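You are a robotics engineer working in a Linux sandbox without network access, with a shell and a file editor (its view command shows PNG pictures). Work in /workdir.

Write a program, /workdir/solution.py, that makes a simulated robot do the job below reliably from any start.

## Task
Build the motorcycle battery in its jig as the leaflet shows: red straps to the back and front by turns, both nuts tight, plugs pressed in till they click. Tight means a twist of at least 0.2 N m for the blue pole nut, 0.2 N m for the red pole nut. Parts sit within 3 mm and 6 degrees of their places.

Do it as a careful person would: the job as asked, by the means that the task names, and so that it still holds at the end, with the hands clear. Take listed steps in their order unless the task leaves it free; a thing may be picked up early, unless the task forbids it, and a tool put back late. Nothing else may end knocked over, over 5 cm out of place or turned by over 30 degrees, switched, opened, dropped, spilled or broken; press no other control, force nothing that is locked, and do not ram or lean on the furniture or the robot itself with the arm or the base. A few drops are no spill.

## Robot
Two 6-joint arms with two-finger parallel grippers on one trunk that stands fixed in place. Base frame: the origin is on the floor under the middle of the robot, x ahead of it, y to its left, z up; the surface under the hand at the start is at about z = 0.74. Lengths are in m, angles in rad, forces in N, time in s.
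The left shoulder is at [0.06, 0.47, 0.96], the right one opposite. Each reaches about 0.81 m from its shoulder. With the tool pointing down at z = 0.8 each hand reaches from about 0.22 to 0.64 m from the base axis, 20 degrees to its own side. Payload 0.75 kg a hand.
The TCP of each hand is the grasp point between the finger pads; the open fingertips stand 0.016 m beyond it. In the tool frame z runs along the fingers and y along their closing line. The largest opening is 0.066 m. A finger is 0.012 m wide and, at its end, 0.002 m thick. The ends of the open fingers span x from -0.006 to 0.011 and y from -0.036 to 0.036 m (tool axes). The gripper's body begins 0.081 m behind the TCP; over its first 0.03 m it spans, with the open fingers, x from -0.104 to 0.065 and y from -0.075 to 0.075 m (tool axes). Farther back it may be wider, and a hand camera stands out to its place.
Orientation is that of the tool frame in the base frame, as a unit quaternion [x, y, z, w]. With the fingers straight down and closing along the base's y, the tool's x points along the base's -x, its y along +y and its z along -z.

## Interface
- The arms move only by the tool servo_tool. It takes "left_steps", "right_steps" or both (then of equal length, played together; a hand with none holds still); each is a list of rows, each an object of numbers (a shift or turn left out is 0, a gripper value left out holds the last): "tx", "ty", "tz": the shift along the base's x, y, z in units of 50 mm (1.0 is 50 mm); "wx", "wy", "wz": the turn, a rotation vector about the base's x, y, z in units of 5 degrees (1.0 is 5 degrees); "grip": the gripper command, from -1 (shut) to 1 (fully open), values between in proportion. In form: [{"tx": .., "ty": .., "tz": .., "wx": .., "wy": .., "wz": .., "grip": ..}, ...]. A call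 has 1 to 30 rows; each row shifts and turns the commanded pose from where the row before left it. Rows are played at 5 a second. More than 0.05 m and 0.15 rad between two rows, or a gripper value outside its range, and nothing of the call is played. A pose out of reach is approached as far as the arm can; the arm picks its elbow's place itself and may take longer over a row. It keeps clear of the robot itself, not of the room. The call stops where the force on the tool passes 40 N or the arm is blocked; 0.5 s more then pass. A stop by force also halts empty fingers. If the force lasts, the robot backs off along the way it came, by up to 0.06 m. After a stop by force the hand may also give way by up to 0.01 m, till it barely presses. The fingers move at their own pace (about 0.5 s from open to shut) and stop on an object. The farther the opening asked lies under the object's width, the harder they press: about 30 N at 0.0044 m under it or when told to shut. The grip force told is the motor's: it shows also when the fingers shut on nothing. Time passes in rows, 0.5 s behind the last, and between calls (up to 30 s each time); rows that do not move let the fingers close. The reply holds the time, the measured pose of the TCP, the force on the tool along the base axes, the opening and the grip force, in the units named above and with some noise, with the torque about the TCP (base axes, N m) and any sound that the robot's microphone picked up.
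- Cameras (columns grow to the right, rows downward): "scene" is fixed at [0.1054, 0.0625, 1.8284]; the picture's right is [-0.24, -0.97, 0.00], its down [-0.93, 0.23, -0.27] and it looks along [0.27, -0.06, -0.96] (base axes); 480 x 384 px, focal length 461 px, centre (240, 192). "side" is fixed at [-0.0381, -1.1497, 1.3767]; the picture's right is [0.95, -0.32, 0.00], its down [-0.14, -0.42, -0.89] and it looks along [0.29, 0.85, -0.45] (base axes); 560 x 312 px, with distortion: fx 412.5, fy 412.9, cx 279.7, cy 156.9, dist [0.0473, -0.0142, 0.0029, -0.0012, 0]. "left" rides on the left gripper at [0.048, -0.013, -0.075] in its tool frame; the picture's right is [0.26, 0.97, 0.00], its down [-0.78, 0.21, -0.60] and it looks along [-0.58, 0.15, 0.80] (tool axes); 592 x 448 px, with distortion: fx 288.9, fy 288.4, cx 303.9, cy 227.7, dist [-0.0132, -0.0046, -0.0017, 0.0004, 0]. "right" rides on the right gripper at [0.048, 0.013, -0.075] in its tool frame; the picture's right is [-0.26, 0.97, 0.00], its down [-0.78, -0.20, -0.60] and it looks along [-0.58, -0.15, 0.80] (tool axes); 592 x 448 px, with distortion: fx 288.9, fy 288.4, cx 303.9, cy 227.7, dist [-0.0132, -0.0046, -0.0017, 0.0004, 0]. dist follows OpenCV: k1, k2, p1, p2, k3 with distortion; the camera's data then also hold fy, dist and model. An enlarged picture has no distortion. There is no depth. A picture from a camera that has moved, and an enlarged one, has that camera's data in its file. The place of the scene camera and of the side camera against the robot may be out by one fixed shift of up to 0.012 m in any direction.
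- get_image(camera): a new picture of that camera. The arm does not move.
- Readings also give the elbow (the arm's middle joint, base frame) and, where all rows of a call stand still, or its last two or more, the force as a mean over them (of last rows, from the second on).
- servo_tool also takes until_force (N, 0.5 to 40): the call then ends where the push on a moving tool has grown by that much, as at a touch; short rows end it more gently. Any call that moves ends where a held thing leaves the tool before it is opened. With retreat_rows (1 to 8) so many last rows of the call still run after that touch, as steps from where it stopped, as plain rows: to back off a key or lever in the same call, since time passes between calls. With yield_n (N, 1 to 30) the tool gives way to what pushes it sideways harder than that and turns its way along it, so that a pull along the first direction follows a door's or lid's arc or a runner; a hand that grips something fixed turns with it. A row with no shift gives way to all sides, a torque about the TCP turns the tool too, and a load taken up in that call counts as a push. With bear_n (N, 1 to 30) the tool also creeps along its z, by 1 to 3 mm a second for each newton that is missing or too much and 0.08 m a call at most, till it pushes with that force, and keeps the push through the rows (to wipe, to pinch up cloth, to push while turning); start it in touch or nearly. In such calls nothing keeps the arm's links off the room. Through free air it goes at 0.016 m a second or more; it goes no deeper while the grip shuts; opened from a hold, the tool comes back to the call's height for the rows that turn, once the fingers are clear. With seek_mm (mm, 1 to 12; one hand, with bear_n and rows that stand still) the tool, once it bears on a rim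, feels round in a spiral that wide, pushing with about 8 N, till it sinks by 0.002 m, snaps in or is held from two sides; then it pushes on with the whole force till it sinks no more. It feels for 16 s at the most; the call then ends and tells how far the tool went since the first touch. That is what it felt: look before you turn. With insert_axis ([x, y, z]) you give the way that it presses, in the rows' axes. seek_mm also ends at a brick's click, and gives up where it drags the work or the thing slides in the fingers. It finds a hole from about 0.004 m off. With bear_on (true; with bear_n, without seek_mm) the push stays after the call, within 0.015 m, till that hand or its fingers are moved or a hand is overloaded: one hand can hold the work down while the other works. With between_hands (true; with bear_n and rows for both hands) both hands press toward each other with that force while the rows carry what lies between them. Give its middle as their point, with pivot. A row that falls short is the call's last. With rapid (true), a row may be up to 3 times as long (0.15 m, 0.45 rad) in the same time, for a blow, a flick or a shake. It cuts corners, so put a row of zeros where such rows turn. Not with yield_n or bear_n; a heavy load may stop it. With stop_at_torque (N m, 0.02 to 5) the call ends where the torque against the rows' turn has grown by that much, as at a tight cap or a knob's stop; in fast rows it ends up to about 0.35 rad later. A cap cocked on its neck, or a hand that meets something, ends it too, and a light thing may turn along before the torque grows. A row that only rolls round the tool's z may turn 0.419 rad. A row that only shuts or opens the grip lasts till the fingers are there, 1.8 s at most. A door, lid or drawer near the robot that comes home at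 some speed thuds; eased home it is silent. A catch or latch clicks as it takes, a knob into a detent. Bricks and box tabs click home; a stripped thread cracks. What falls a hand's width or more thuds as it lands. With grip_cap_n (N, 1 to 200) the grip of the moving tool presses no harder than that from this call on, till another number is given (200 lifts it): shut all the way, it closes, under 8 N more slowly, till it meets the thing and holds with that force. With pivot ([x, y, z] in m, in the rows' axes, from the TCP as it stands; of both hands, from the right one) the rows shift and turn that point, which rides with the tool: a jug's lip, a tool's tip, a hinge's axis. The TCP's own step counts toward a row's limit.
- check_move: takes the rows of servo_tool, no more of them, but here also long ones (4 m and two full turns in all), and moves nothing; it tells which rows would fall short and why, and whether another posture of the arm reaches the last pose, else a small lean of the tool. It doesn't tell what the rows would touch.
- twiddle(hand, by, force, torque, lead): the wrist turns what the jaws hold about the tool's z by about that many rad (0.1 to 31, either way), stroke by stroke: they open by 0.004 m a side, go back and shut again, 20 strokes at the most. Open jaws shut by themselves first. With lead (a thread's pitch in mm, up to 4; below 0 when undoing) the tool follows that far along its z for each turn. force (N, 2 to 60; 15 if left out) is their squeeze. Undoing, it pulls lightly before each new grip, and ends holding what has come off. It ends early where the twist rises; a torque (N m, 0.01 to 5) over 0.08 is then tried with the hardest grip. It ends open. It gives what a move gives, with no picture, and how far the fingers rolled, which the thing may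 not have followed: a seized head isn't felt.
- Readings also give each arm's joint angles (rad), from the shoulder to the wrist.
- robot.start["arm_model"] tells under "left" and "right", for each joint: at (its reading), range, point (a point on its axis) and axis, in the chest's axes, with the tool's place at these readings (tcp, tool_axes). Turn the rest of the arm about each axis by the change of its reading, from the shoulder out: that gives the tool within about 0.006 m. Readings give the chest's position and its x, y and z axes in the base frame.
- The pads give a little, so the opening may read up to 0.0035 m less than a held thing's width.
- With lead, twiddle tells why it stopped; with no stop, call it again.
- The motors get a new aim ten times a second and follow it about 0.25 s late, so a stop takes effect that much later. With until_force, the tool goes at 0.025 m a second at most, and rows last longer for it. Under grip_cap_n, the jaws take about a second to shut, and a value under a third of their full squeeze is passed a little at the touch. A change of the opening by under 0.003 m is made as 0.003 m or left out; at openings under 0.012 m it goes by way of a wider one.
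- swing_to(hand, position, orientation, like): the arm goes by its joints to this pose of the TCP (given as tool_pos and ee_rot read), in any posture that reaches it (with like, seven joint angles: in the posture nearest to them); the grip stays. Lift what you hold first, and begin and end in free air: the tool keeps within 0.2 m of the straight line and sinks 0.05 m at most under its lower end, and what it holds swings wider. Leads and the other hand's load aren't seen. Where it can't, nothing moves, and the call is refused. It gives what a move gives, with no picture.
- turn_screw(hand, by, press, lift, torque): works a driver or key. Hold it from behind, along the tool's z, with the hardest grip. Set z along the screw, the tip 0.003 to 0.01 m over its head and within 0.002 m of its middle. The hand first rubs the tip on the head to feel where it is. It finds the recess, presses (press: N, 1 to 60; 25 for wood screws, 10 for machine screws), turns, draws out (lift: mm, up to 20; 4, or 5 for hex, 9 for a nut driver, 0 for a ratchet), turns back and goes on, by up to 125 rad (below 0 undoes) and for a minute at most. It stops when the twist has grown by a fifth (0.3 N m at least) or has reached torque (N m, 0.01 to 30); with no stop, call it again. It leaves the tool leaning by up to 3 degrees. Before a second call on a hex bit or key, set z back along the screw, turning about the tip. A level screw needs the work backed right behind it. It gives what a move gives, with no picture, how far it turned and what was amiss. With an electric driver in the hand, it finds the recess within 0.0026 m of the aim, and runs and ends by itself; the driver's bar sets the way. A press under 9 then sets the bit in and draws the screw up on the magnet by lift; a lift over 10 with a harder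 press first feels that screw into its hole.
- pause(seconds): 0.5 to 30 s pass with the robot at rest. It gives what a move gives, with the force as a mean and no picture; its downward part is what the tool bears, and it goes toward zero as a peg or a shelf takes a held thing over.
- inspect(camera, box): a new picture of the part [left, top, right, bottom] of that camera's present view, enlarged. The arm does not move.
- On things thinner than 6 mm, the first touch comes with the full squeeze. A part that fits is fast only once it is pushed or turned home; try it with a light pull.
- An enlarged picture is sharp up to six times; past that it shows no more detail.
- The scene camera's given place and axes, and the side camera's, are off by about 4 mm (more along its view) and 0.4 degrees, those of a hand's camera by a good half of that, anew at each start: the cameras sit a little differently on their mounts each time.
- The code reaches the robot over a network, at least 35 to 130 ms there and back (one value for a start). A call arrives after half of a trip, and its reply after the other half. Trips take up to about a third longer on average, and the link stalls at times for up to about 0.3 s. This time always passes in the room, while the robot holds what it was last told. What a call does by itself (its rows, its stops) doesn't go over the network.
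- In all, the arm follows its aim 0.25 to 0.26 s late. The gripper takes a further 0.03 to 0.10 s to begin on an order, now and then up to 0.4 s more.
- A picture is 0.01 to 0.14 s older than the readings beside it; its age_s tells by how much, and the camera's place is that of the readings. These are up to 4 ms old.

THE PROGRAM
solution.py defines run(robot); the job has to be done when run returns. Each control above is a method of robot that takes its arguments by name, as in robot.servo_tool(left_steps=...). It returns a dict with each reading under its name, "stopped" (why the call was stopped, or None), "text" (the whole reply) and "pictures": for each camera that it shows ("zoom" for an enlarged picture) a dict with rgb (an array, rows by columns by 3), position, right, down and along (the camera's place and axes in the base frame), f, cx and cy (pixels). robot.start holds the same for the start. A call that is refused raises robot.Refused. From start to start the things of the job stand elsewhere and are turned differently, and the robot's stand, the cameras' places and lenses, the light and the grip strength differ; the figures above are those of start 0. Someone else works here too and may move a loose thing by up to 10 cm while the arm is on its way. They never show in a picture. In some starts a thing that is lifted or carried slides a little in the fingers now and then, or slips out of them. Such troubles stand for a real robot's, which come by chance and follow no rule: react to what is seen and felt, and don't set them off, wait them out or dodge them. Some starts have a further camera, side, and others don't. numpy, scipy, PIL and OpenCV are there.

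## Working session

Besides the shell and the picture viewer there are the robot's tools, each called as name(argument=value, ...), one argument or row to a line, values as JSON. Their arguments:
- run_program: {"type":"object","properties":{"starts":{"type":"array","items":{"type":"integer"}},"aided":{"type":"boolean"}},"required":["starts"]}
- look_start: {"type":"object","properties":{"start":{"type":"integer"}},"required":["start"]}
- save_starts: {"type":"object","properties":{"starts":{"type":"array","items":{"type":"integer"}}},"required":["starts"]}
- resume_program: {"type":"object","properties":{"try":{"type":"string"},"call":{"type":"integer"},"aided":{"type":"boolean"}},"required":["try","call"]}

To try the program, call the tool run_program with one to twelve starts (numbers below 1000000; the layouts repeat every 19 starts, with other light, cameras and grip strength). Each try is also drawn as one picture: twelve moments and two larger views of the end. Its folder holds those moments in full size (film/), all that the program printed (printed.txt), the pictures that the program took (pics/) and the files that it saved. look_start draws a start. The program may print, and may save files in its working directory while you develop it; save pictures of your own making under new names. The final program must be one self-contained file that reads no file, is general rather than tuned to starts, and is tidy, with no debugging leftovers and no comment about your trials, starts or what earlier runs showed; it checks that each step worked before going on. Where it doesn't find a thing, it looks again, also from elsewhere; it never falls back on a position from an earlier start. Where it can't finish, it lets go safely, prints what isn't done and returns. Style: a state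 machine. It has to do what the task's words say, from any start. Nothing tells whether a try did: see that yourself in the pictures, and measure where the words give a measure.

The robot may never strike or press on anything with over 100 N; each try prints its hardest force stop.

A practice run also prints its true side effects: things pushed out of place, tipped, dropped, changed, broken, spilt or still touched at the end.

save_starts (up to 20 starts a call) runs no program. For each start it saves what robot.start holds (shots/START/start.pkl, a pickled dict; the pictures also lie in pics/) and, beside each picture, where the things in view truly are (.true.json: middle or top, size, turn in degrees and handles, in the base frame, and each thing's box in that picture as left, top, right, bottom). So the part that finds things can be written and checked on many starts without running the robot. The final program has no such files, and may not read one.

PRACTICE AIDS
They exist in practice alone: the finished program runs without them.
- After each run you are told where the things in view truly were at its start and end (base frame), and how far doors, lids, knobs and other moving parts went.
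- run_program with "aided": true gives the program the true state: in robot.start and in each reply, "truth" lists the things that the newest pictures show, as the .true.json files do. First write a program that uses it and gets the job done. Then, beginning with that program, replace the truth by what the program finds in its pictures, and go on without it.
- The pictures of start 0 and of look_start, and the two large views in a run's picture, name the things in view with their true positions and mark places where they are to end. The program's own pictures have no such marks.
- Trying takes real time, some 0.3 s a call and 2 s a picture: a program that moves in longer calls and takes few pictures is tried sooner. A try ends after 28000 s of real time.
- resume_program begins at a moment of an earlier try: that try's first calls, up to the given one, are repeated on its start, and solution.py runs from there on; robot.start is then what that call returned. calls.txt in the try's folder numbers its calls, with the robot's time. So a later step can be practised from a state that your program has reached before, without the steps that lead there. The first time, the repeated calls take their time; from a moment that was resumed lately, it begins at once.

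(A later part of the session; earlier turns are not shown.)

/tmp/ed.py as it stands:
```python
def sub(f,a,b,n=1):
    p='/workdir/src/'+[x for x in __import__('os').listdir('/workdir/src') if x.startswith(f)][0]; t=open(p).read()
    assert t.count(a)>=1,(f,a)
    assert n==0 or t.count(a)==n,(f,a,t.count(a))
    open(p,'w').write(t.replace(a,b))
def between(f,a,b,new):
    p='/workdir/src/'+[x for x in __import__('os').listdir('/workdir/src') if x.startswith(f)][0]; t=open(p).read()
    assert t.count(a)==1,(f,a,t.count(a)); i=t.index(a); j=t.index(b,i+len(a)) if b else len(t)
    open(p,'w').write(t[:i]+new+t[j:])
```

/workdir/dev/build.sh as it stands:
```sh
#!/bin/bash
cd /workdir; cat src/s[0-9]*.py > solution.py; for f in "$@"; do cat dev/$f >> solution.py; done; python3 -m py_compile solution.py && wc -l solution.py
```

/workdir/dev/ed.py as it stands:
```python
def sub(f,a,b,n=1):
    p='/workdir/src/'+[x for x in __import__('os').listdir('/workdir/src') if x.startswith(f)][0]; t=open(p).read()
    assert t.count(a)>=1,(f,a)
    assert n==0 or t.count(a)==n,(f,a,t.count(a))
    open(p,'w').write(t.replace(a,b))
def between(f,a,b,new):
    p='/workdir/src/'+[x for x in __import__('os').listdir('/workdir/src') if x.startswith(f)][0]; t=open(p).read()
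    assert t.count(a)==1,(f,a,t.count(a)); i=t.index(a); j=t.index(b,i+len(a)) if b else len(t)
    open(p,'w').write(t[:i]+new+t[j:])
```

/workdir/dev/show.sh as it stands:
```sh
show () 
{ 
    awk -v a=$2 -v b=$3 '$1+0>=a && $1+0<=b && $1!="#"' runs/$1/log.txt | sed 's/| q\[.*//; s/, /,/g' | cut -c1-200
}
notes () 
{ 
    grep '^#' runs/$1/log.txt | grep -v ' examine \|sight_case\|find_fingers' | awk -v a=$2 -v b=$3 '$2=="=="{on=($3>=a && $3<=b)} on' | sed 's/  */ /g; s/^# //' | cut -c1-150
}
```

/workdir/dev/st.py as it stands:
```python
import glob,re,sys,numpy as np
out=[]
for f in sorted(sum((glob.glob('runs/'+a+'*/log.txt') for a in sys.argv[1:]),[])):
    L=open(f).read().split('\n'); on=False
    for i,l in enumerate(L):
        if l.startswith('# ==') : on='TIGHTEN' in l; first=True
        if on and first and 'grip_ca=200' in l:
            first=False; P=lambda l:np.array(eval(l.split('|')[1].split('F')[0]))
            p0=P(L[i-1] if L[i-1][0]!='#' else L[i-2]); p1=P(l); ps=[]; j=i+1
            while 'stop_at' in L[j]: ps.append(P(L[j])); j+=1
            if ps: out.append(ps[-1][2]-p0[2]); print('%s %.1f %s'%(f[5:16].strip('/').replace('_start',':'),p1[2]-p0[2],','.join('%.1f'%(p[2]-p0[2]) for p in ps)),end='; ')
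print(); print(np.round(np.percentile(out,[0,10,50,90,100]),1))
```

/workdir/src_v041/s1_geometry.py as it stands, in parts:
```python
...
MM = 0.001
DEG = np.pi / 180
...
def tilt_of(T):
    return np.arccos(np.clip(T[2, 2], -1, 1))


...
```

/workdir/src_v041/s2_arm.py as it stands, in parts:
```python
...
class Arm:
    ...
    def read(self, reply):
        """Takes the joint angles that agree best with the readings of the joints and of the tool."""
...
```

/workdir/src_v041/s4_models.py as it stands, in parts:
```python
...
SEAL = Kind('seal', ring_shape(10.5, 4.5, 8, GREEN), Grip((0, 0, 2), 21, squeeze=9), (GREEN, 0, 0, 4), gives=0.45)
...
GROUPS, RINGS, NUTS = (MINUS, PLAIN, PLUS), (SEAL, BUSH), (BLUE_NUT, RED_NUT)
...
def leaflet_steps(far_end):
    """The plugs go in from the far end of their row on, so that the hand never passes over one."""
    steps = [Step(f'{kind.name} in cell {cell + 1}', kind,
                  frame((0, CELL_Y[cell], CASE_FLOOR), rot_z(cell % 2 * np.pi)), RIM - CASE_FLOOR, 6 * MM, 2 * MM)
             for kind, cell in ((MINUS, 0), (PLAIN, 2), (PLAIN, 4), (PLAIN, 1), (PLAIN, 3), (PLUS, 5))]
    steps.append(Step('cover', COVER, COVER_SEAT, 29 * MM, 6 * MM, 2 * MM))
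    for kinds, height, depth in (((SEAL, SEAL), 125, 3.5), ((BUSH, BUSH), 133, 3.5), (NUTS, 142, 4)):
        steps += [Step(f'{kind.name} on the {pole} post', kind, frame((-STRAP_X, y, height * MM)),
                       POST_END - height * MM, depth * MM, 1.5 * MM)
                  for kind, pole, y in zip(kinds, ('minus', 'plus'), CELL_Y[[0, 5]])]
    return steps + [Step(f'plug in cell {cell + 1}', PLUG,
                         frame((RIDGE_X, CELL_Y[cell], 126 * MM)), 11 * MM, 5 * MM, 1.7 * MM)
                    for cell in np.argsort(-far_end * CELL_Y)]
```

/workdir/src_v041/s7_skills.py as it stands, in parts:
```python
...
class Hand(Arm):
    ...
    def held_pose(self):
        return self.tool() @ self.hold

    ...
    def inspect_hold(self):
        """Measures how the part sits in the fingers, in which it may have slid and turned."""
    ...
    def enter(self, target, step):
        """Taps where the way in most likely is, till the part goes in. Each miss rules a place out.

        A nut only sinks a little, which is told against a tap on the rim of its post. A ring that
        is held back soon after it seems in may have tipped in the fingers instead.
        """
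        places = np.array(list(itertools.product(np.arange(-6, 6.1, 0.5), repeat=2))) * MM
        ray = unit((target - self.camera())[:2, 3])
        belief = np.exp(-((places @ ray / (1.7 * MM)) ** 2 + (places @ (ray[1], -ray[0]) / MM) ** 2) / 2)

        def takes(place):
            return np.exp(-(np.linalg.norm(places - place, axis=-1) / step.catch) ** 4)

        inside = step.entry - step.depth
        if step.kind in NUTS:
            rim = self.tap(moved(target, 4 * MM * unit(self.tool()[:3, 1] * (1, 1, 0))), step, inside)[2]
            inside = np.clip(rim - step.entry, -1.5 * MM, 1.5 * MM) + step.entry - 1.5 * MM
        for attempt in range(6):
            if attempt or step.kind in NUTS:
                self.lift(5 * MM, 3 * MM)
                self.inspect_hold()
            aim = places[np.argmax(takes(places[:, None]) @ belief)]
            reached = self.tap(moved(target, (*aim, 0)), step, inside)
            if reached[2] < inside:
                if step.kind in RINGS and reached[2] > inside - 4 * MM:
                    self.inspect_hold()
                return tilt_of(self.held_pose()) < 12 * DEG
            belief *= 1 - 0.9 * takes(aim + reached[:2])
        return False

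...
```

```bash
cd /workdir && python3 - <<'E'
exec(open('dev/ed.py').read())
sub('s4',"((SEAL, SEAL), 125, 3.5)","((SEAL, SEAL), 125, 6)")
sub('s7',"""        A nut only sinks a little, which is told against a tap on the rim of its post. A ring that
        is held back soon after it seems in may have tipped in the fingers instead.
""","""        A nut only sinks a little, which is told against a tap on the rim of its post. A soft seal
        that seems in may have slid or tipped in the fingers instead.
""")
sub('s7',"""            if reached[2] < inside:
                if step.kind in RINGS and reached[2] > inside - 4 * MM:
                    self.inspect_hold()
                return tilt_of(self.held_pose()) < 12 * DEG
""","""            if reached[2] < inside:
                if step.kind is SEAL:
                    self.inspect_hold()
                pose = self.held_pose()
                return tilt_of(pose) < 12 * DEG and (pose - target)[2, 3] < inside + 2 * MM
""")
E
cat dev/r79.py dev/g1.py; cat src/s2_arm.py | sed -n 1,250p
```

```text
RESUME='/workdir/runs/038_start79/ck0422.pkl'
_restore=restore
def restore(path):
    job,state,start=_restore(path); T=job.table
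    T.pockets=[(TRAY if h.height==TRAY.height else RACK,f) for h,f in T.pockets]
    job.steps=[s for s in leaflet_steps(-1) if s.kind is SEAL]+job.steps
    for p in [p for p in T.parts if p.kind is SEAL]: job.forget(p)
    return job,State.SURVEY,start
STOP=lambda job,state: job.steps[0].kind is BLUE_NUT
SEEN=set()
def INJECT(job,part):
    if part.kind in GROUPS and job.steps[0].name not in SEEN:
        SEEN.add(job.steps[0].name); return DICE.uniform(0.14,0.30)
STOP=lambda job,state: job.steps and job.steps[0].kind is COVER

# ---------------------------------------------------------------- one arm

UPPER_ARM, ELBOW_ANGLE, FOREARM, HAND = 0.30585, 0.19595, 0.3, 0.1997
MAX_OPENING = 0.066
FRICTION = np.array([3.2, 12.0, 6.5, 2.6, 3.0, 2.4]) * 1e-3     # rad by which each joint trails
RELUCTANCE = 12500 * FRICTION                                   # stiff joints are spared in fine corrections
DROOP = np.array([0, 2.6, 2.0, 10.0, 8.0, 0]) * 1e-3            # rad by which it sinks for each N m

# What the readings leave out: joint offsets, sag, stand, link lengths and camera mount.
OFFSET, SAG, STAND, LENGTH, MOUNT = np.s_[0:6], np.s_[6:12], np.s_[12:15], np.s_[15:17], np.s_[17:23]
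ERROR_SIZES = np.r_[[0.04] * 6, 1e-6, 0.002, 0.003, 0.01, 0.012, 1e-6, [0.012] * 3, [0.002] * 2,
                    0.003, 0.003, 0.004, [0.005] * 3]


class Lost(Exception):
    """The part is no longer between the fingers."""


class Blocked(Exception):
    """The hand did not get where it was sent."""


class Arm:
    """Kinematics, calibration and motion of one arm. Poses are true poses, not read ones."""

    def __init__(self, robot, name):
        self.robot, self.name = robot, name
        self.side = -1 if name == 'left' else 1
        start = robot.start
        self.shoulder = np.add(start['chest position'], start['arm_model'][name]['point'][1])
        self.errors = np.zeros(len(ERROR_SIZES))
        self.doubt = np.diag(ERROR_SIZES ** 2)
        self.sightings = []
        self.lag = np.zeros(6)
        self.clicked = False
        self.read(start)
        self.mount = inverse(self.chain(self.q)[0]) @ told_pose(start['pictures'][name])
        self.lens = self.mount

    def chain(self, q, stretch=(0, 0)):
        """The tool's pose, and a point on and the axis of each joint."""
        waist = rot_z(self.side * q[0])
        elbow = self.shoulder + waist @ rot_y(q[1] + ELBOW_ANGLE)[:, 2] * (UPPER_ARM + stretch[0])
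        forearm = waist @ rot_y(q[1] + q[2])
        wrist = elbow + forearm[:, 2] * (FOREARM + stretch[1])
        fork = forearm @ rot_z(self.side * q[3])
        R = fork @ rot_y(q[4]) @ rot_z(self.side * q[5])
        points = np.array([self.shoulder, self.shoulder, elbow, wrist, wrist, wrist])
        axes = np.array([self.side * UP, waist[:, 1], waist[:, 1],
                         self.side * forearm[:, 2], fork[:, 1], self.side * R[:, 2]])
        return frame(wrist + R[:, 2] * HAND, R), points, axes

    def jacobian(self, q, point):
        _, points, axes = self.chain(q)
        return np.c_[np.cross(axes, point - points), axes].T

    def weight_torques(self, q):
        tool, points, axes = self.chain(q)
        centres = np.array([0.3 * points[1] + 0.7 * points[2], 0.4 * points[2] + 0.6 * points[3],
                            apply(tool, (-0.012, 0, -0.12))])
        borne = np.array([[8, 7, 7.4]] * 2 + [[0, 7, 7.4]] + [[0, 0, 7.4]] * 3)
        levers = borne @ centres - borne.sum(1)[:, None] * points
        return levers[:, 0] * axes[:, 1] - levers[:, 1] * axes[:, 0]

    def solve(self, tool):
        """The joint angles of the ideal arm for a pose; one too far is approached."""
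        wrist = tool[:3, 3] - tool[:3, 2] * HAND - self.shoulder
        d = min(np.linalg.norm(wrist), UPPER_ARM + FOREARM - 0.003)
        heading = np.arctan2(wrist[1], wrist[0])
        fall = np.arctan2(np.hypot(*wrist[:2]), wrist[2])
        upper = fall - np.arccos((UPPER_ARM ** 2 + d * d - FOREARM ** 2) / (2 * UPPER_ARM * d))
        lower = fall + np.arccos((FOREARM ** 2 + d * d - UPPER_ARM ** 2) / (2 * FOREARM * d))
        M = (rot_z(heading) @ rot_y(lower)).T @ tool[:3, :3]
        return np.array([self.side * heading, upper - ELBOW_ANGLE, lower - upper + ELBOW_ANGLE,
                         self.side * np.arctan2(M[1, 2], M[0, 2]), np.arccos(np.clip(M[2, 2], -1, 1)),
                         self.side * np.arctan2(M[2, 1], -M[2, 0])])

    def bend(self, q):
        return self.errors[OFFSET] + self.errors[SAG] * self.weight_torques(q)

    def camera(self, q=None):
        q = self.q if q is None else q
        flange = self.chain(q + self.bend(q), self.errors[LENGTH])[0]
        return moved(flange, self.errors[STAND]) @ twist(self.errors[MOUNT]) @ self.mount

    def tool(self, q=None):
        return self.camera(q) @ inverse(self.lens)

    def flange(self, tool):
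        return moved(tool @ self.lens @ inverse(twist(self.errors[MOUNT]) @ self.mount), -self.errors[STAND])

    def joints_for(self, tool):
        """The joint readings at which the tool truly has this pose."""
        flange = self.flange(tool)
        q = self.solve(flange)
        q = self.solve(moved(flange, self.chain(q)[0][:3, 3] - self.chain(q, self.errors[LENGTH])[0][:3, 3]))
        return q - self.bend(q - self.errors[OFFSET])

    def stretch(self, tool):
        """How far the wrist is from the shoulder."""
        flange = self.flange(tool)
        return np.linalg.norm(flange[:3, 3] - flange[:3, 2] * HAND - self.shoulder) - self.errors[LENGTH].sum()

    def strain(self, tool):
        """0 for an easy pose, 1 or more for one at the arm's limits."""
        stretch = self.stretch(tool)
        if not 0.2 < stretch < 0.6:
            return 9.0
        q = self.joints_for(tool)
        return max(0, (stretch - 0.55) / 0.048, (q[1] - 1.08) / 0.115, (q[2] - 2.6) / 0.3, (abs(q[3]) - 1.3) / 0.6,
                   (0.55 - q[4]) / 0.3, (q[4] - 2.0) / 0.13, (abs(q[5]) - 2.6) / 0.35)

    # Calibration

    def sensitivity(self, q):
        """How the camera shifts and turns, in world axes, with each of the errors."""
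        flange, points, _ = self.chain(q + self.bend(q))
        eye = apply(flange, self.mount[:3, 3])
        joints = self.jacobian(q + self.bend(q), eye)
        shifts = np.c_[np.eye(3), unit(points[2] - points[1]), unit(points[3] - points[2])]
        return np.c_[joints, joints * self.weight_torques(q), np.r_[shifts, 0 * shifts],
                     adjoint(moved(flange, -eye))]

    def calibrate(self):
        """Fits the errors to the sightings: joint readings, the camera's pose seen there, its covariance."""
        for _ in range(3):
            information = np.diag(ERROR_SIZES ** -2.0)
            pull = -information @ self.errors
            for q, camera, covariance in self.sightings:
                miss = difference(camera, self.camera(q))
                weight = np.linalg.inv(covariance + spread(0.4 * MM, 0.1 * DEG))
                if len(self.sightings) > 4:
                    weight = weight / (1 + miss @ weight @ miss / 30)
                J = self.sensitivity(q)
                information += J.T @ weight @ J
                pull += J.T @ weight @ miss
            self.errors += np.linalg.solve(information, pull)
        self.doubt = np.linalg.inv(information)

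    def camera_covariance(self):
        J = self.sensitivity(self.q)
        return J @ self.doubt @ J.T + spread(0.5 * MM, 0.15 * DEG)

    # Motion

    def read(self, reply):
        """Takes the joint angles that agree best with the readings of the joints and of the tool."""
        self.reply = reply
        q = np.delete(np.array(reply[self.name + '_joint angles'], float), 2)
        tool = frame(reply[self.name + '_tool_pos'], Rotation.from_quat(reply[self.name + '_ee_rot']).as_matrix())
        trust = np.repeat([1 / 0.13, 1 / 0.9], 3)
        A = np.r_[self.jacobian(q, tool[:3, 3]) * trust[:, None], np.eye(6) / 0.6]
        self.q = q + np.linalg.lstsq(A, np.r_[difference(tool, self.chain(q)[0]) * trust, np.zeros(6)], rcond=None)[0]
        self.opening = reply[self.name + '_opening']
        self.torque = np.array(reply[self.name + '_torque'])

    def command(self, q, lag):
        return self.chain(q + lag - DROOP * self.weight_torques(q))[0]

    def rows_between(self, A, B):
        step = difference(B, A)
        count = int(max(np.linalg.norm(step[:3]) / 0.048, np.linalg.norm(step[3:]) / 0.145)) + 1
        values = np.r_[step[:3] / 0.05, step[3:] / (5 * DEG)] / count
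        return [dict(zip(('tx', 'ty', 'tz', 'wx', 'wy', 'wz'), map(float, values))) for _ in range(count)]

    def servo(self, rows, **options):
        """Tells whether all rows were played."""
        self.read(self.robot.servo_tool(**{self.name + '_steps': rows}, **options))
        text = self.reply['text']
        self.clicked |= any(sound in text.partition('heard')[2] for sound in ('snap', 'click'))
        if not self.reply['stopped'] and 'out of reach' not in text:
            return True
        self.lag = np.zeros(6)
        if 'left the tool' in text:
            raise Lost
        return False

    def play(self, path, touching=False, **options):
        """Passes through joint readings, a row each, leading every joint by what it trails."""
        q, lag, way = self.q.copy(), self.lag.copy(), np.zeros(6)
        last = self.command(q, lag)
        rows = []
        for target in path:
            moving = np.abs(target - q) > 0.0008
            way = np.where(moving, np.sign(target - q), way)
            lag = np.where(way != 0, way * FRICTION, np.clip(lag, -FRICTION, FRICTION))
            q = np.where(moving, target, q)
            aim = self.command(q, lag)
            rows += self.rows_between(last, aim)
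            last = aim
        for k in range(0, len(rows), 30):
            if not self.servo(rows[k:k + 30], **options):
                return False
        self.lag = lag + q - self.q
        if not touching:
            self.lag = np.clip(self.lag, -FRICTION, FRICTION)
        return True

    def line(self, goal, step=0.03, start=None):
        """Joint readings along the straight way to a pose."""
        start = self.tool() if start is None else start
        d = difference(goal, start)
        count = int(max(np.linalg.norm(d[:3]) / step, np.linalg.norm(d[3:]) / (4 * step))) + 1
        return [self.joints_for(blend(start, goal, k / count)) for k in range(1, count + 1)]

    def sweep(self, goal, low=np.zeros(3), **options):
        """A long way by the joints, on which a point of the tool does not sink below the straight line."""
        q0, q1 = self.q, self.joints_for(goal)
        A, B = self.chain(q0)[0], self.chain(q1)[0]
        turns = np.abs(q1 - q0)
        count = int(max(np.linalg.norm(B[:3, 3] - A[:3, 3]) / 0.036, turns[3:].sum() / 0.2, turns.max() / 0.13)) + 2
        path = []
        for t in np.arange(1, count + 1) / count:
            q = (1 - t) * q0 + t * q1
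            tool = self.chain(q)[0]
            dip = ((1 - t) * apply(A, low) + t * apply(B, low) - apply(tool, low))[2]
            path.append(np.r_[self.solve(raised(tool, dip))[:3], q[3:]] if dip > 0.002 else q)
        return self.play(path + path[-1:] * 2, **options)

    def go(self, goal, step=0.03, rest=1, **options):
        path = self.line(goal, step)
        return self.play(path + path[-1:] * rest, **options)

    def grip(self, opening, **options):
        """Moves the fingers alone."""
        row = {'grip': float(np.clip(2 * opening / MAX_OPENING - 1, -1, 1))}
        before = self.q
        self.servo([row], **options)
        self.lag += before - self.q

    def align(self, goal, allowed, point=np.zeros(3), tries=6):
        """Corrects the pose till a point of the tool is within the allowed shifts and turns of its place."""
        for attempt in range(tries + 1):
            now = self.tool() @ frame(point)
            miss = difference(goal @ frame(point), now) / allowed
            if np.hypot(*miss[:2]) < 1 and np.abs(miss).max() < 1:
                return True
            if attempt < tries:
                A = np.r_[self.jacobian(self.q, now[:3, 3]) / allowed[:, None], np.diag(RELUCTANCE)]
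                self.play([self.q + np.linalg.lstsq(A, np.r_[miss, np.zeros(6)], rcond=None)[0]] * 2)
        return False
```

```bash
cd /workdir && echo 'STOP=lambda job,state: job.steps and job.steps[0].kind is BUSH' > dev/st.py && dev/build.sh w.py st.py
```

```text
2439 solution.py
```

run_program(
  starts=[105,79,86,76,43,56],
  aided=true,
)

```text
start 105: the program ran to its end; ended at 657 s after 363 calls; force stops 0; side effects: none; picture: runs/045_start105/film.png
truly, at the start (base frame, m): minus end group middle [0.39, 0.402, 0.816], turned -90.0 degrees; small plate group middle [0.39, 0.51, 0.8], turned -90.0 degrees; small plate group middle [0.39, 0.33, 0.8], turned -90.0 degrees; small plate group middle [0.39, 0.438, 0.8], turned -90.0 degrees; small plate group middle [0.39, 0.366, 0.8], turned -90.0 degrees; plus end group middle [0.39, 0.474, 0.816], turned 90.0 degrees; small battery cover middle [0.585, -0.268, 0.758], turned -49.0 degrees; post seal middle [0.248, 0.259, 0.744], turned -14.0 degrees; terminal bush middle [0.229, -0.215, 0.744], turned -43.0 degrees; post seal middle [0.504, 0.247, 0.744], turned 99.0 degrees; terminal bush middle [0.28, -0.048, 0.744], turned 108.0 degrees; blue pole nut middle [0.238, -0.064, 0.747], turned -82.0 degrees; red pole nut middle [0.471, -0.053, 0.747], turned 66.0 degrees; filler plug middle [0.294, -0.213, 0.759], turned -90.0 degrees; filler plug middle [0.33, -0.213, 0.759], turned -90.0 degrees; filler plug middle [0.366, -0.213, 0.759], turned -90.0 degrees
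truly, at the end (base frame, m): minus end group middle [0.409, 0.196, 0.822], turned -90.0 degrees; small plate group middle [0.411, 0.127, 0.806], turned 90.0 degrees; small plate group middle [0.411, 0.151, 0.806], turned -90.0 degrees; small plate group middle [0.409, 0.175, 0.806], turned 90.0 degrees; small plate group middle [0.41, 0.105, 0.806], turned -89.0 degrees; plus end group middle [0.409, 0.082, 0.822], turned 90.0 degrees; small battery cover middle [0.409, 0.139, 0.86], turned -90.0 degrees; post seal middle [0.39, 0.081, 0.87], turned -172.0 degrees; terminal bush middle [0.229, -0.215, 0.744], turned -43.0 degrees; post seal middle [0.389, 0.196, 0.87], turned 113.0 degrees; terminal bush middle [0.28, -0.048, 0.744], turned 108.0 degrees; blue pole nut middle [0.238, -0.064, 0.747], turned -82.0 degrees; red pole nut middle [0.471, -0.053, 0.747], turned 66.0 degrees; filler plug middle [0.294, -0.213, 0.759], turned -90.0 degrees; filler plug middle [0.33, -0.213, 0.759], turned -90.0 degrees; filler plug middle [0.366, -0.213, 0.759], turned -90.0 degrees
{'FIND_FIXTURES': 1, 'CALIBRATE': 1, 'SURVEY': 2, 'CHOOSE': 11, 'PICK': 11, 'FIT': 9, 'CHECK': 9, 'SET_DOWN': 1} 400 s

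start 79: the program ran to its end; ended at 755 s after 416 calls; force stops 0; side effects: none; picture: runs/045_start79/film.png
truly, at the start (base frame, m): minus end group middle [0.44, 0.302, 0.816], turned -90.0 degrees; small plate group middle [0.44, 0.41, 0.8], turned -90.0 degrees; small plate group middle [0.44, 0.23, 0.8], turned -90.0 degrees; small plate group middle [0.44, 0.338, 0.8], turned -90.0 degrees; small plate group middle [0.44, 0.266, 0.8], turned -90.0 degrees; plus end group middle [0.44, 0.374, 0.816], turned 90.0 degrees; small battery cover middle [0.331, -0.038, 0.758], turned 67.0 degrees; post seal middle [0.47, -0.105, 0.744], turned 80.0 degrees; terminal bush middle [0.369, -0.448, 0.744], turned -120.0 degrees; post seal middle [0.565, 0.091, 0.744], turned 84.0 degrees; terminal bush middle [0.517, -0.203, 0.744], turned -9.0 degrees; blue pole nut middle [0.427, -0.217, 0.747], turned -124.0 degrees; red pole nut middle [0.507, -0.244, 0.747], turned -98.0 degrees; filler plug middle [0.344, -0.313, 0.759], turned -90.0 degrees; filler plug middle [0.38, -0.313, 0.759], turned -90.0 degrees; filler plug middle [0.416, -0.313, 0.759], turned -90.0 degrees
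truly, at the end (base frame, m): minus end group middle [0.459, 0.098, 0.822], turned -90.0 degrees; small plate group middle [0.459, 0.075, 0.806], turned 90.0 degrees; small plate group middle [0.459, 0.052, 0.806], turned -90.0 degrees; small plate group middle [0.459, 0.029, 0.806], turned 91.0 degrees; small plate group middle [0.459, 0.006, 0.806], turned -90.0 degrees; plus end group middle [0.46, -0.017, 0.822], turned 90.0 degrees; small battery cover middle [0.459, 0.04, 0.86], turned -90.0 degrees; post seal middle [0.441, -0.017, 0.87], turned 54.0 degrees; terminal bush middle [0.369, -0.448, 0.744], turned -120.0 degrees; post seal middle [0.44, 0.098, 0.87], turned 172.0 degrees; terminal bush middle [0.517, -0.203, 0.744], turned -9.0 degrees; blue pole nut middle [0.427, -0.217, 0.747], turned -124.0 degrees; red pole nut middle [0.507, -0.244, 0.747], turned -98.0 degrees; filler plug middle [0.344, -0.313, 0.759], turned -90.0 degrees; filler plug middle [0.38, -0.313, 0.759], turned -90.0 degrees; filler plug middle [0.416, -0.313, 0.759], turned -90.0 degrees
{'FIND_FIXTURES': 1, 'CALIBRATE': 1, 'SURVEY': 2, 'CHOOSE': 12, 'PICK': 12, 'FIT': 10, 'CHECK': 9, 'LOST': 1, 'SET_DOWN': 2} 498 s

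start 86: the program ran to its end; ended at 657 s after 341 calls; force stops 0; side effects: none; picture: runs/045_start86/film.png
truly, at the start (base frame, m): minus end group middle [0.39, 0.402, 0.816], turned -90.0 degrees; small plate group middle [0.39, 0.51, 0.8], turned -90.0 degrees; small plate group middle [0.39, 0.33, 0.8], turned -90.0 degrees; small plate group middle [0.39, 0.438, 0.8], turned -90.0 degrees; small plate group middle [0.39, 0.366, 0.8], turned -90.0 degrees; plus end group middle [0.39, 0.474, 0.816], turned 90.0 degrees; small battery cover middle [0.585, -0.268, 0.758], turned -49.0 degrees; post seal middle [0.248, 0.259, 0.744], turned -14.0 degrees; terminal bush middle [0.229, -0.215, 0.744], turned -43.0 degrees; post seal middle [0.503, 0.247, 0.744], turned 99.0 degrees; terminal bush middle [0.28, -0.048, 0.744], turned 108.0 degrees; blue pole nut middle [0.238, -0.064, 0.747], turned -82.0 degrees; red pole nut middle [0.471, -0.053, 0.747], turned 66.0 degrees; filler plug middle [0.294, -0.213, 0.759], turned -90.0 degrees; filler plug middle [0.33, -0.213, 0.759], turned -90.0 degrees; filler plug middle [0.366, -0.213, 0.759], turned -90.0 degrees
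truly, at the end (base frame, m): minus end group middle [0.409, 0.198, 0.822], turned -89.0 degrees; small plate group middle [0.411, 0.128, 0.806], turned 91.0 degrees; small plate group middle [0.409, 0.151, 0.806], turned -89.0 degrees; small plate group middle [0.41, 0.174, 0.806], turned 90.0 degrees; small plate group middle [0.411, 0.105, 0.806], turned -89.0 degrees; plus end group middle [0.41, 0.082, 0.822], turned 91.0 degrees; small battery cover middle [0.41, 0.14, 0.86], turned -89.0 degrees; post seal middle [0.391, 0.083, 0.87], turned -172.0 degrees; terminal bush middle [0.229, -0.215, 0.744], turned -43.0 degrees; post seal middle [0.39, 0.198, 0.87], turned 112.0 degrees; terminal bush middle [0.28, -0.048, 0.744], turned 108.0 degrees; blue pole nut middle [0.238, -0.064, 0.747], turned -82.0 degrees; red pole nut middle [0.471, -0.053, 0.747], turned 66.0 degrees; filler plug middle [0.294, -0.213, 0.759], turned -90.0 degrees; filler plug middle [0.33, -0.213, 0.759], turned -90.0 degrees; filler plug middle [0.366, -0.213, 0.759], turned -90.0 degrees
{'FIND_FIXTURES': 1, 'CALIBRATE': 1, 'SURVEY': 1, 'CHOOSE': 10, 'PICK': 10, 'FIT': 9, 'CHECK': 9, 'SET_DOWN': 1} 381 s

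start 76: the program ran to its end; ended at 621 s after 337 calls; force stops 0; side effects: none; picture: runs/045_start76/film.png
truly, at the start (base frame, m): minus end group middle [0.39, 0.302, 0.816], turned -90.0 degrees; small plate group middle [0.39, 0.41, 0.8], turned -90.0 degrees; small plate group middle [0.39, 0.23, 0.8], turned -90.0 degrees; small plate group middle [0.39, 0.338, 0.8], turned -90.0 degrees; small plate group middle [0.39, 0.266, 0.8], turned -90.0 degrees; plus end group middle [0.39, 0.374, 0.816], turned 90.0 degrees; small battery cover middle [0.424, -0.155, 0.758], turned -174.0 degrees; post seal middle [0.257, 0.112, 0.744], turned -129.0 degrees; terminal bush middle [0.246, -0.205, 0.744], turned 84.0 degrees; post seal middle [0.337, -0.44, 0.744], turned 69.0 degrees; terminal bush middle [0.519, 0.029, 0.744], turned -179.0 degrees; blue pole nut middle [0.377, -0.248, 0.747], turned 30.0 degrees; red pole nut middle [0.305, -0.234, 0.747], turned -73.0 degrees; filler plug middle [0.294, -0.313, 0.759], turned -90.0 degrees; filler plug middle [0.33, -0.313, 0.759], turned -90.0 degrees; filler plug middle [0.366, -0.313, 0.759], turned -90.0 degrees
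truly, at the end (base frame, m): minus end group middle [0.409, 0.098, 0.822], turned -90.0 degrees; small plate group middle [0.41, 0.029, 0.806], turned 90.0 degrees; small plate group middle [0.409, 0.052, 0.806], turned -90.0 degrees; small plate group middle [0.41, 0.075, 0.806], turned 91.0 degrees; small plate group middle [0.41, 0.006, 0.806], turned -90.0 degrees; plus end group middle [0.409, -0.017, 0.822], turned 90.0 degrees; small battery cover middle [0.409, 0.04, 0.86], turned -90.0 degrees; post seal middle [0.389, 0.097, 0.87], turned 22.0 degrees; terminal bush middle [0.246, -0.205, 0.744], turned 84.0 degrees; post seal middle [0.39, -0.017, 0.87], turned -38.0 degrees; terminal bush middle [0.519, 0.029, 0.744], turned -179.0 degrees; blue pole nut middle [0.377, -0.248, 0.747], turned 30.0 degrees; red pole nut middle [0.305, -0.234, 0.747], turned -73.0 degrees; filler plug middle [0.294, -0.313, 0.759], turned -90.0 degrees; filler plug middle [0.33, -0.313, 0.759], turned -90.0 degrees; filler plug middle [0.366, -0.313, 0.759], turned -90.0 degrees
{'FIND_FIXTURES': 1, 'CALIBRATE': 1, 'SURVEY': 1, 'CHOOSE': 9, 'PICK': 9, 'FIT': 9, 'CHECK': 9} 361 s

start 43: the program ran to its end; ended at 575 s after 318 calls; force stops 0; side effects: none; picture: runs/045_start43/film.png
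truly, at the start (base frame, m): minus end group middle [0.39, 0.302, 0.816], turned -90.0 degrees; small plate group middle [0.39, 0.41, 0.8], turned -90.0 degrees; small plate group middle [0.39, 0.23, 0.8], turned -90.0 degrees; small plate group middle [0.39, 0.338, 0.8], turned -90.0 degrees; small plate group middle [0.39, 0.266, 0.8], turned -90.0 degrees; plus end group middle [0.39, 0.374, 0.816], turned 90.0 degrees; small battery cover middle [0.545, -0.305, 0.758], turned 92.0 degrees; post seal middle [0.491, -0.025, 0.744], turned 79.0 degrees; terminal bush middle [0.25, 0.012, 0.744], turned -24.0 degrees; post seal middle [0.308, -0.051, 0.744], turned 8.0 degrees; terminal bush middle [0.31, 0.137, 0.744], turned 137.0 degrees; blue pole nut middle [0.282, -0.216, 0.747], turned -140.0 degrees; red pole nut middle [0.227, -0.105, 0.747], turned -92.0 degrees; filler plug middle [0.294, -0.313, 0.759], turned -90.0 degrees; filler plug middle [0.33, -0.313, 0.759], turned -90.0 degrees; filler plug middle [0.366, -0.313, 0.759], turned -90.0 degrees
truly, at the end (base frame, m): minus end group middle [0.409, 0.098, 0.822], turned -90.0 degrees; small plate group middle [0.411, 0.028, 0.806], turned 90.0 degrees; small plate group middle [0.409, 0.053, 0.806], turned -90.0 degrees; small plate group middle [0.41, 0.074, 0.806], turned 90.0 degrees; small plate group middle [0.409, 0.006, 0.806], turned -90.0 degrees; plus end group middle [0.411, -0.017, 0.822], turned 90.0 degrees; small battery cover middle [0.41, 0.041, 0.86], turned -90.0 degrees; post seal middle [0.392, -0.016, 0.87], turned 6.0 degrees; terminal bush middle [0.25, 0.012, 0.744], turned -24.0 degrees; post seal middle [0.39, 0.099, 0.87], turned -110.0 degrees; terminal bush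 middle [0.31, 0.137, 0.744], turned 137.0 degrees; blue pole nut middle [0.282, -0.216, 0.747], turned -140.0 degrees; red pole nut middle [0.227, -0.105, 0.747], turned -92.0 degrees; filler plug middle [0.294, -0.313, 0.759], turned -90.0 degrees; filler plug middle [0.33, -0.313, 0.759], turned -90.0 degrees; filler plug middle [0.366, -0.313, 0.759], turned -90.0 degrees
{'FIND_FIXTURES': 1, 'CALIBRATE': 1, 'SURVEY': 1, 'CHOOSE': 9, 'PICK': 9, 'FIT': 9, 'CHECK': 9} 352 s

start 56: the program ran to its end; ended at 709 s after 367 calls; force stops 0; side effects: none; picture: runs/045_start56/film.png
truly, at the start (base frame, m): minus end group middle [0.44, 0.352, 0.816], turned -90.0 degrees; small plate group middle [0.44, 0.46, 0.8], turned -90.0 degrees; small plate group middle [0.44, 0.28, 0.8], turned -90.0 degrees; small plate group middle [0.44, 0.388, 0.8], turned -90.0 degrees; small plate group middle [0.44, 0.316, 0.8], turned -90.0 degrees; plus end group middle [0.44, 0.424, 0.816], turned 90.0 degrees; small battery cover middle [0.545, -0.109, 0.758], turned 138.0 degrees; post seal middle [0.385, -0.169, 0.744], turned 113.0 degrees; terminal bush middle [0.564, -0.252, 0.744], turned -101.0 degrees; post seal middle [0.61, 0.077, 0.744], turned 27.0 degrees; terminal bush middle [0.3, -0.318, 0.744], turned 109.0 degrees; blue pole nut middle [0.321, -0.08, 0.747], turned -76.0 degrees; red pole nut middle [0.32, -0.184, 0.747], turned -82.0 degrees; filler plug middle [0.344, -0.263, 0.759], turned -90.0 degrees; filler plug middle [0.38, -0.263, 0.759], turned -90.0 degrees; filler plug middle [0.416, -0.263, 0.759], turned -90.0 degrees
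truly, at the end (base frame, m): minus end group middle [0.459, 0.147, 0.822], turned -90.0 degrees; small plate group middle [0.461, 0.077, 0.806], turned 90.0 degrees; small plate group middle [0.459, 0.102, 0.806], turned -90.0 degrees; small plate group middle [0.459, 0.124, 0.806], turned 90.0 degrees; small plate group middle [0.46, 0.054, 0.806], turned -90.0 degrees; plus end group middle [0.459, 0.033, 0.822], turned 90.0 degrees; small battery cover middle [0.46, 0.09, 0.86], turned -90.0 degrees; post seal middle [0.44, 0.032, 0.87], turned -129.0 degrees; terminal bush middle [0.564, -0.252, 0.744], turned -101.0 degrees; post seal middle [0.44, 0.148, 0.87], turned 77.0 degrees; terminal bush middle [0.3, -0.318, 0.744], turned 109.0 degrees; blue pole nut middle [0.321, -0.08, 0.747], turned -76.0 degrees; red pole nut middle [0.32, -0.184, 0.747], turned -82.0 degrees; filler plug middle [0.344, -0.263, 0.759], turned -90.0 degrees; filler plug middle [0.38, -0.263, 0.759], turned -90.0 degrees; filler plug middle [0.416, -0.263, 0.759], turned -90.0 degrees
{'FIND_FIXTURES': 1, 'CALIBRATE': 1, 'SURVEY': 3, 'CHOOSE': 12, 'PICK': 12, 'FIT': 9, 'CHECK': 9, 'LOST': 2, 'SET_DOWN': 1} 423 s
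```

```bash
cd /workdir && cp solution_v041.py solution.py; source dev/show.sh; for s in 105 79 86 76 43 56; do echo "--- $s"; grep '^#' runs/045_start$s/log.txt | awk '/== .* FIT seal/{on=1} /== .* CHOOSE/{on=0} on' | grep 'tap\|inspect_hold\|push_home\|check\|SETBACK\|raised' | sed 's/  */ /g; s/^# //' | cut -c1-130; done
```

```text
--- 105
084 inspect_hold seal 0.82 34 [ 0.3 -0.9 -0.6 0.9 -0. -0. ] true [0.392, 0.199, 0.926] tilt 0 off [-3. -7. -1.]
tap [-1.1 -0. 12.2] aim [0. 0.] entry 26.5
087 inspect_hold seal 0.56 17 [-0.2 0.7 1.6 -1.6 -0.1 0. ] true [0.389, 0.197, 0.884] tilt 3 off [-4. -6. -1.]
push_home -0.2 False
088 check seal 0.71 41 [-0.7 1.3 0.9 0.1 -0.2 -0. ] true [0.389, 0.197, 0.87] tilt 0 off [-3. -6. 1.]
091 inspect_hold seal 0.90 41 [-0.6 0.2 -1. -0.3 0.3 -0. ] true [0.391, 0.081, 0.925] tilt 1 off [-3. -4. -2.]
tap [ 0. 0.7 11.7] aim [0. 0.] entry 26.5
094 inspect_hold seal 0.58 20 [-1.1 -0.9 1.9 -0.1 0.4 0. ] true [0.389, 0.082, 0.884] tilt 0 off [-3. -5. -1.]
push_home -0.2 False
095 check seal 0.76 46 [-0.7 -0.3 -0.2 0.6 -0.3 -0. ] true [0.39, 0.081, 0.87] tilt 0 off [-4. -4. -0.]
--- 79
109 inspect_hold seal 0.76 29 [ 3.4 0.6 -1.8 0.7 -3.1 -0. ] true [0.443, 0.096, 0.927] tilt 2 off [ 6. -8. -3.]
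tap [-0.1 -0.9 11.7] aim [0. 0.] entry 26.5
112 inspect_hold seal 0.64 22 [-0.2 -0.1 1.4 -0.2 0.8 0. ] true [0.44, 0.096, 0.884] tilt 1 off [ 6. -8. -2.]
push_home -1.3 False
113 check seal 0.81 49 [-1.1 1.3 0.5 -0.1 -0. 0. ] true [0.44, 0.098, 0.87] tilt 0 off [ 5. -8. -0.]
116 inspect_hold seal 0.86 41 [-0.7 -0.9 -1.1 -0.2 0.5 -0. ] true [0.441, -0.019, 0.932] tilt 1 off [ 8. -7. -2.]
tap [ 0.6 -0.4 11.8] aim [0. 0.] entry 26.5
119 inspect_hold seal 0.49 15 [-1.4 -0.6 1.7 0.2 -0.6 0. ] true [0.44, -0.018, 0.884] tilt 0 off [ 6. -8. -1.]
push_home -0.4 False
120 check seal 0.79 48 [-0.3 -0.2 -0.4 0.1 -0.5 0. ] true [0.441, -0.017, 0.87] tilt 0 off [ 6. -8. -0.]
--- 86
084 inspect_hold seal 0.87 38 [ 0.3 -1.2 -0.3 2.3 -0.1 0. ] true [0.39, 0.199, 0.926] tilt 2 off [ 6. -7. -1.]
tap [ 0.1 -1. 13.5] aim [0. 0.] entry 26.5
087 inspect_hold seal 0.53 17 [-0.2 1.1 1.5 0.5 -0.2 -0. ] true [0.39, 0.197, 0.885] tilt 1 off [ 5. -5. -0.]
push_home 0.8 False
088 check seal 0.74 44 [-0.4 1.2 0.8 0.1 -0.1 -0. ] true [0.39, 0.198, 0.87] tilt 0 off [ 5. -5. 1.]
091 inspect_hold seal 0.88 39 [ 0.7 0.8 -0.8 0.2 -0.7 -0. ] true [0.391, 0.081, 0.927] tilt 1 off [ 6. -5. -2.]
tap [-0.5 0.6 12.2] aim [0. 0.] entry 26.5
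094 inspect_hold seal 0.58 20 [-0.9 -0.9 1.8 0.1 0.2 0. ] true [0.389, 0.082, 0.884] tilt 1 off [ 6. -4. -1.]
push_home -0.0 False
095 check seal 0.73 43 [-0.1 0.1 0. 0.4 -0.2 0. ] true [0.391, 0.083, 0.87] tilt 0 off [ 5. -5. -1.]
--- 76
081 inspect_hold seal 0.77 33 [ 0.7 -0.2 -0.7 -0.1 0.2 -0. ] true [0.391, 0.096, 0.923] tilt 0 off [ 3. 2. -2.]
tap [ 0.7 -0.7 15.4] aim [0. 0.] entry 26.5
084 inspect_hold seal 0.69 26 [-0.3 0.1 2.5 -8. -8.1 0.1] true [0.39, 0.098, 0.888] tilt 11 off [ 2. 3. -0.]
push_home -0.1 False
085 check seal 0.77 46 [-0.8 0.8 0.1 0.2 -0.5 -0. ] true [0.389, 0.098, 0.87] tilt 0 off [ 2. 3. -0.]
088 inspect_hold seal 0.89 38 [ 0.8 0.2 -0.8 0. 0.6 0. ] true [0.392, -0.024, 0.928] tilt 1 off [ 2. 3. -2.]
tap [ 0.6 -0.6 11.8] aim [0. 0.] entry 26.5
091 inspect_hold seal 0.62 22 [-1. -0.4 1.6 0.2 -0.5 -0. ] true [0.389, -0.017, 0.884] tilt 0 off [ 2. 2. -0.]
push_home -0.6 False
092 check seal 0.83 53 [ 0. -0.5 -0.3 -0. -0.5 0. ] true [0.39, -0.017, 0.87] tilt 0 off [ 1. 3. -0.]
--- 43
079 inspect_hold seal 0.87 39 [-0.3 -0.7 -0.8 1.2 -1.1 -0. ] true [0.39, 0.098, 0.933] tilt 1 off [ 3. -6. -2.]
tap [-1.4 -0. 21.7] aim [0. 0.] entry 26.5
082 inspect_hold seal 0.86 36 [-0.3 -0.4 2.9 -0.5 0.3 0. ] true [0.389, 0.1, 0.899] tilt 1 off [ 2. -7. -2.]
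tap [-0.4 -1.2 13.6] aim [0.5 0.5] entry 26.5
083 inspect_hold seal 0.52 16 [ 0.9 1.2 1.8 0. -0.3 -0. ] true [0.391, 0.099, 0.886] tilt 1 off [ 3. -5. -1.]
push_home 0.5 False
084 check seal 0.74 44 [ 0.1 0.4 0.7 0.1 -0. -0. ] true [0.39, 0.099, 0.87] tilt 0 off [ 3. -5. 1.]
087 inspect_hold seal 0.92 46 [ 0.9 0.1 -0.9 0.1 0.2 0. ] true [0.389, -0.02, 0.924] tilt 0 off [ 5. -3. -2.]
tap [ 1.8 -0.6 11.9] aim [0. 0.] entry 26.5
090 inspect_hold seal 0.51 16 [-1.6 -0.8 -0.2 -4.3 7.5 0. ] true [0.391, -0.018, 0.884] tilt 0 off [ 4. -4. -3.]
push_home -1.3 False
091 check seal 0.77 41 [ 0.3 0.1 -0.4 0.2 -0.7 0. ] true [0.392, -0.016, 0.87] tilt 0 off [ 2. -5. -1.]
--- 56
098 inspect_hold seal 0.97 43 [ 2.1 0.9 1.8 -0.1 0.2 -0. ] true [0.439, 0.149, 0.925] tilt 1 off [-3. -6. -2.]
tap [ 0.7 0.9 12.9] aim [0. 0.] entry 26.5
101 inspect_hold seal 0.52 16 [-0.9 -0.3 0.9 0.3 -1. 0. ] true [0.439, 0.147, 0.884] tilt 1 off [-3. -6. -1.]
push_home 0.1 False
102 check seal 0.81 51 [-0.3 0.4 0.3 0.2 -0.2 0. ] true [0.44, 0.147, 0.87] tilt 0 off [-4. -6. -0.]
105 inspect_hold seal 0.87 41 [ 1.3 0.2 -0.1 -0.6 -0.3 -0. ] true [0.441, 0.031, 0.928] tilt 2 off [-3. -5. -2.]
tap [ 0.5 -1.2 15.1] aim [0. 0.] entry 26.5
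108 inspect_hold seal 0.58 20 [-1. -0.5 0.8 0.2 -0.6 -0. ] true [0.439, 0.03, 0.887] tilt 1 off [-4. -6. -1.]
push_home -0.8 False
109 check seal 0.74 32 [-0.3 0.1 -1.5 0. -0.4 0. ] true [0.44, 0.032, 0.87] tilt 0 off [-4. -6. -1.]
```

```bash
cd /workdir && dev/build.sh && python3 dev/unused.py; grep -n "truth\|open(\|pickle\|note(" solution.py; cp solution.py solution_v046.py; rm -rf src_v046; cp -r src src_v046
```

```text
2311 solution.py
unused method Job find_fixtures
unused method Job survey
unused method Job choose
unused method Job push
unused method Job pick
unused method Job set_down
unused method Job check
unused method Job tighten
unused method Job lost
unused method Job blocked
unused method Job finish
unused global run
```

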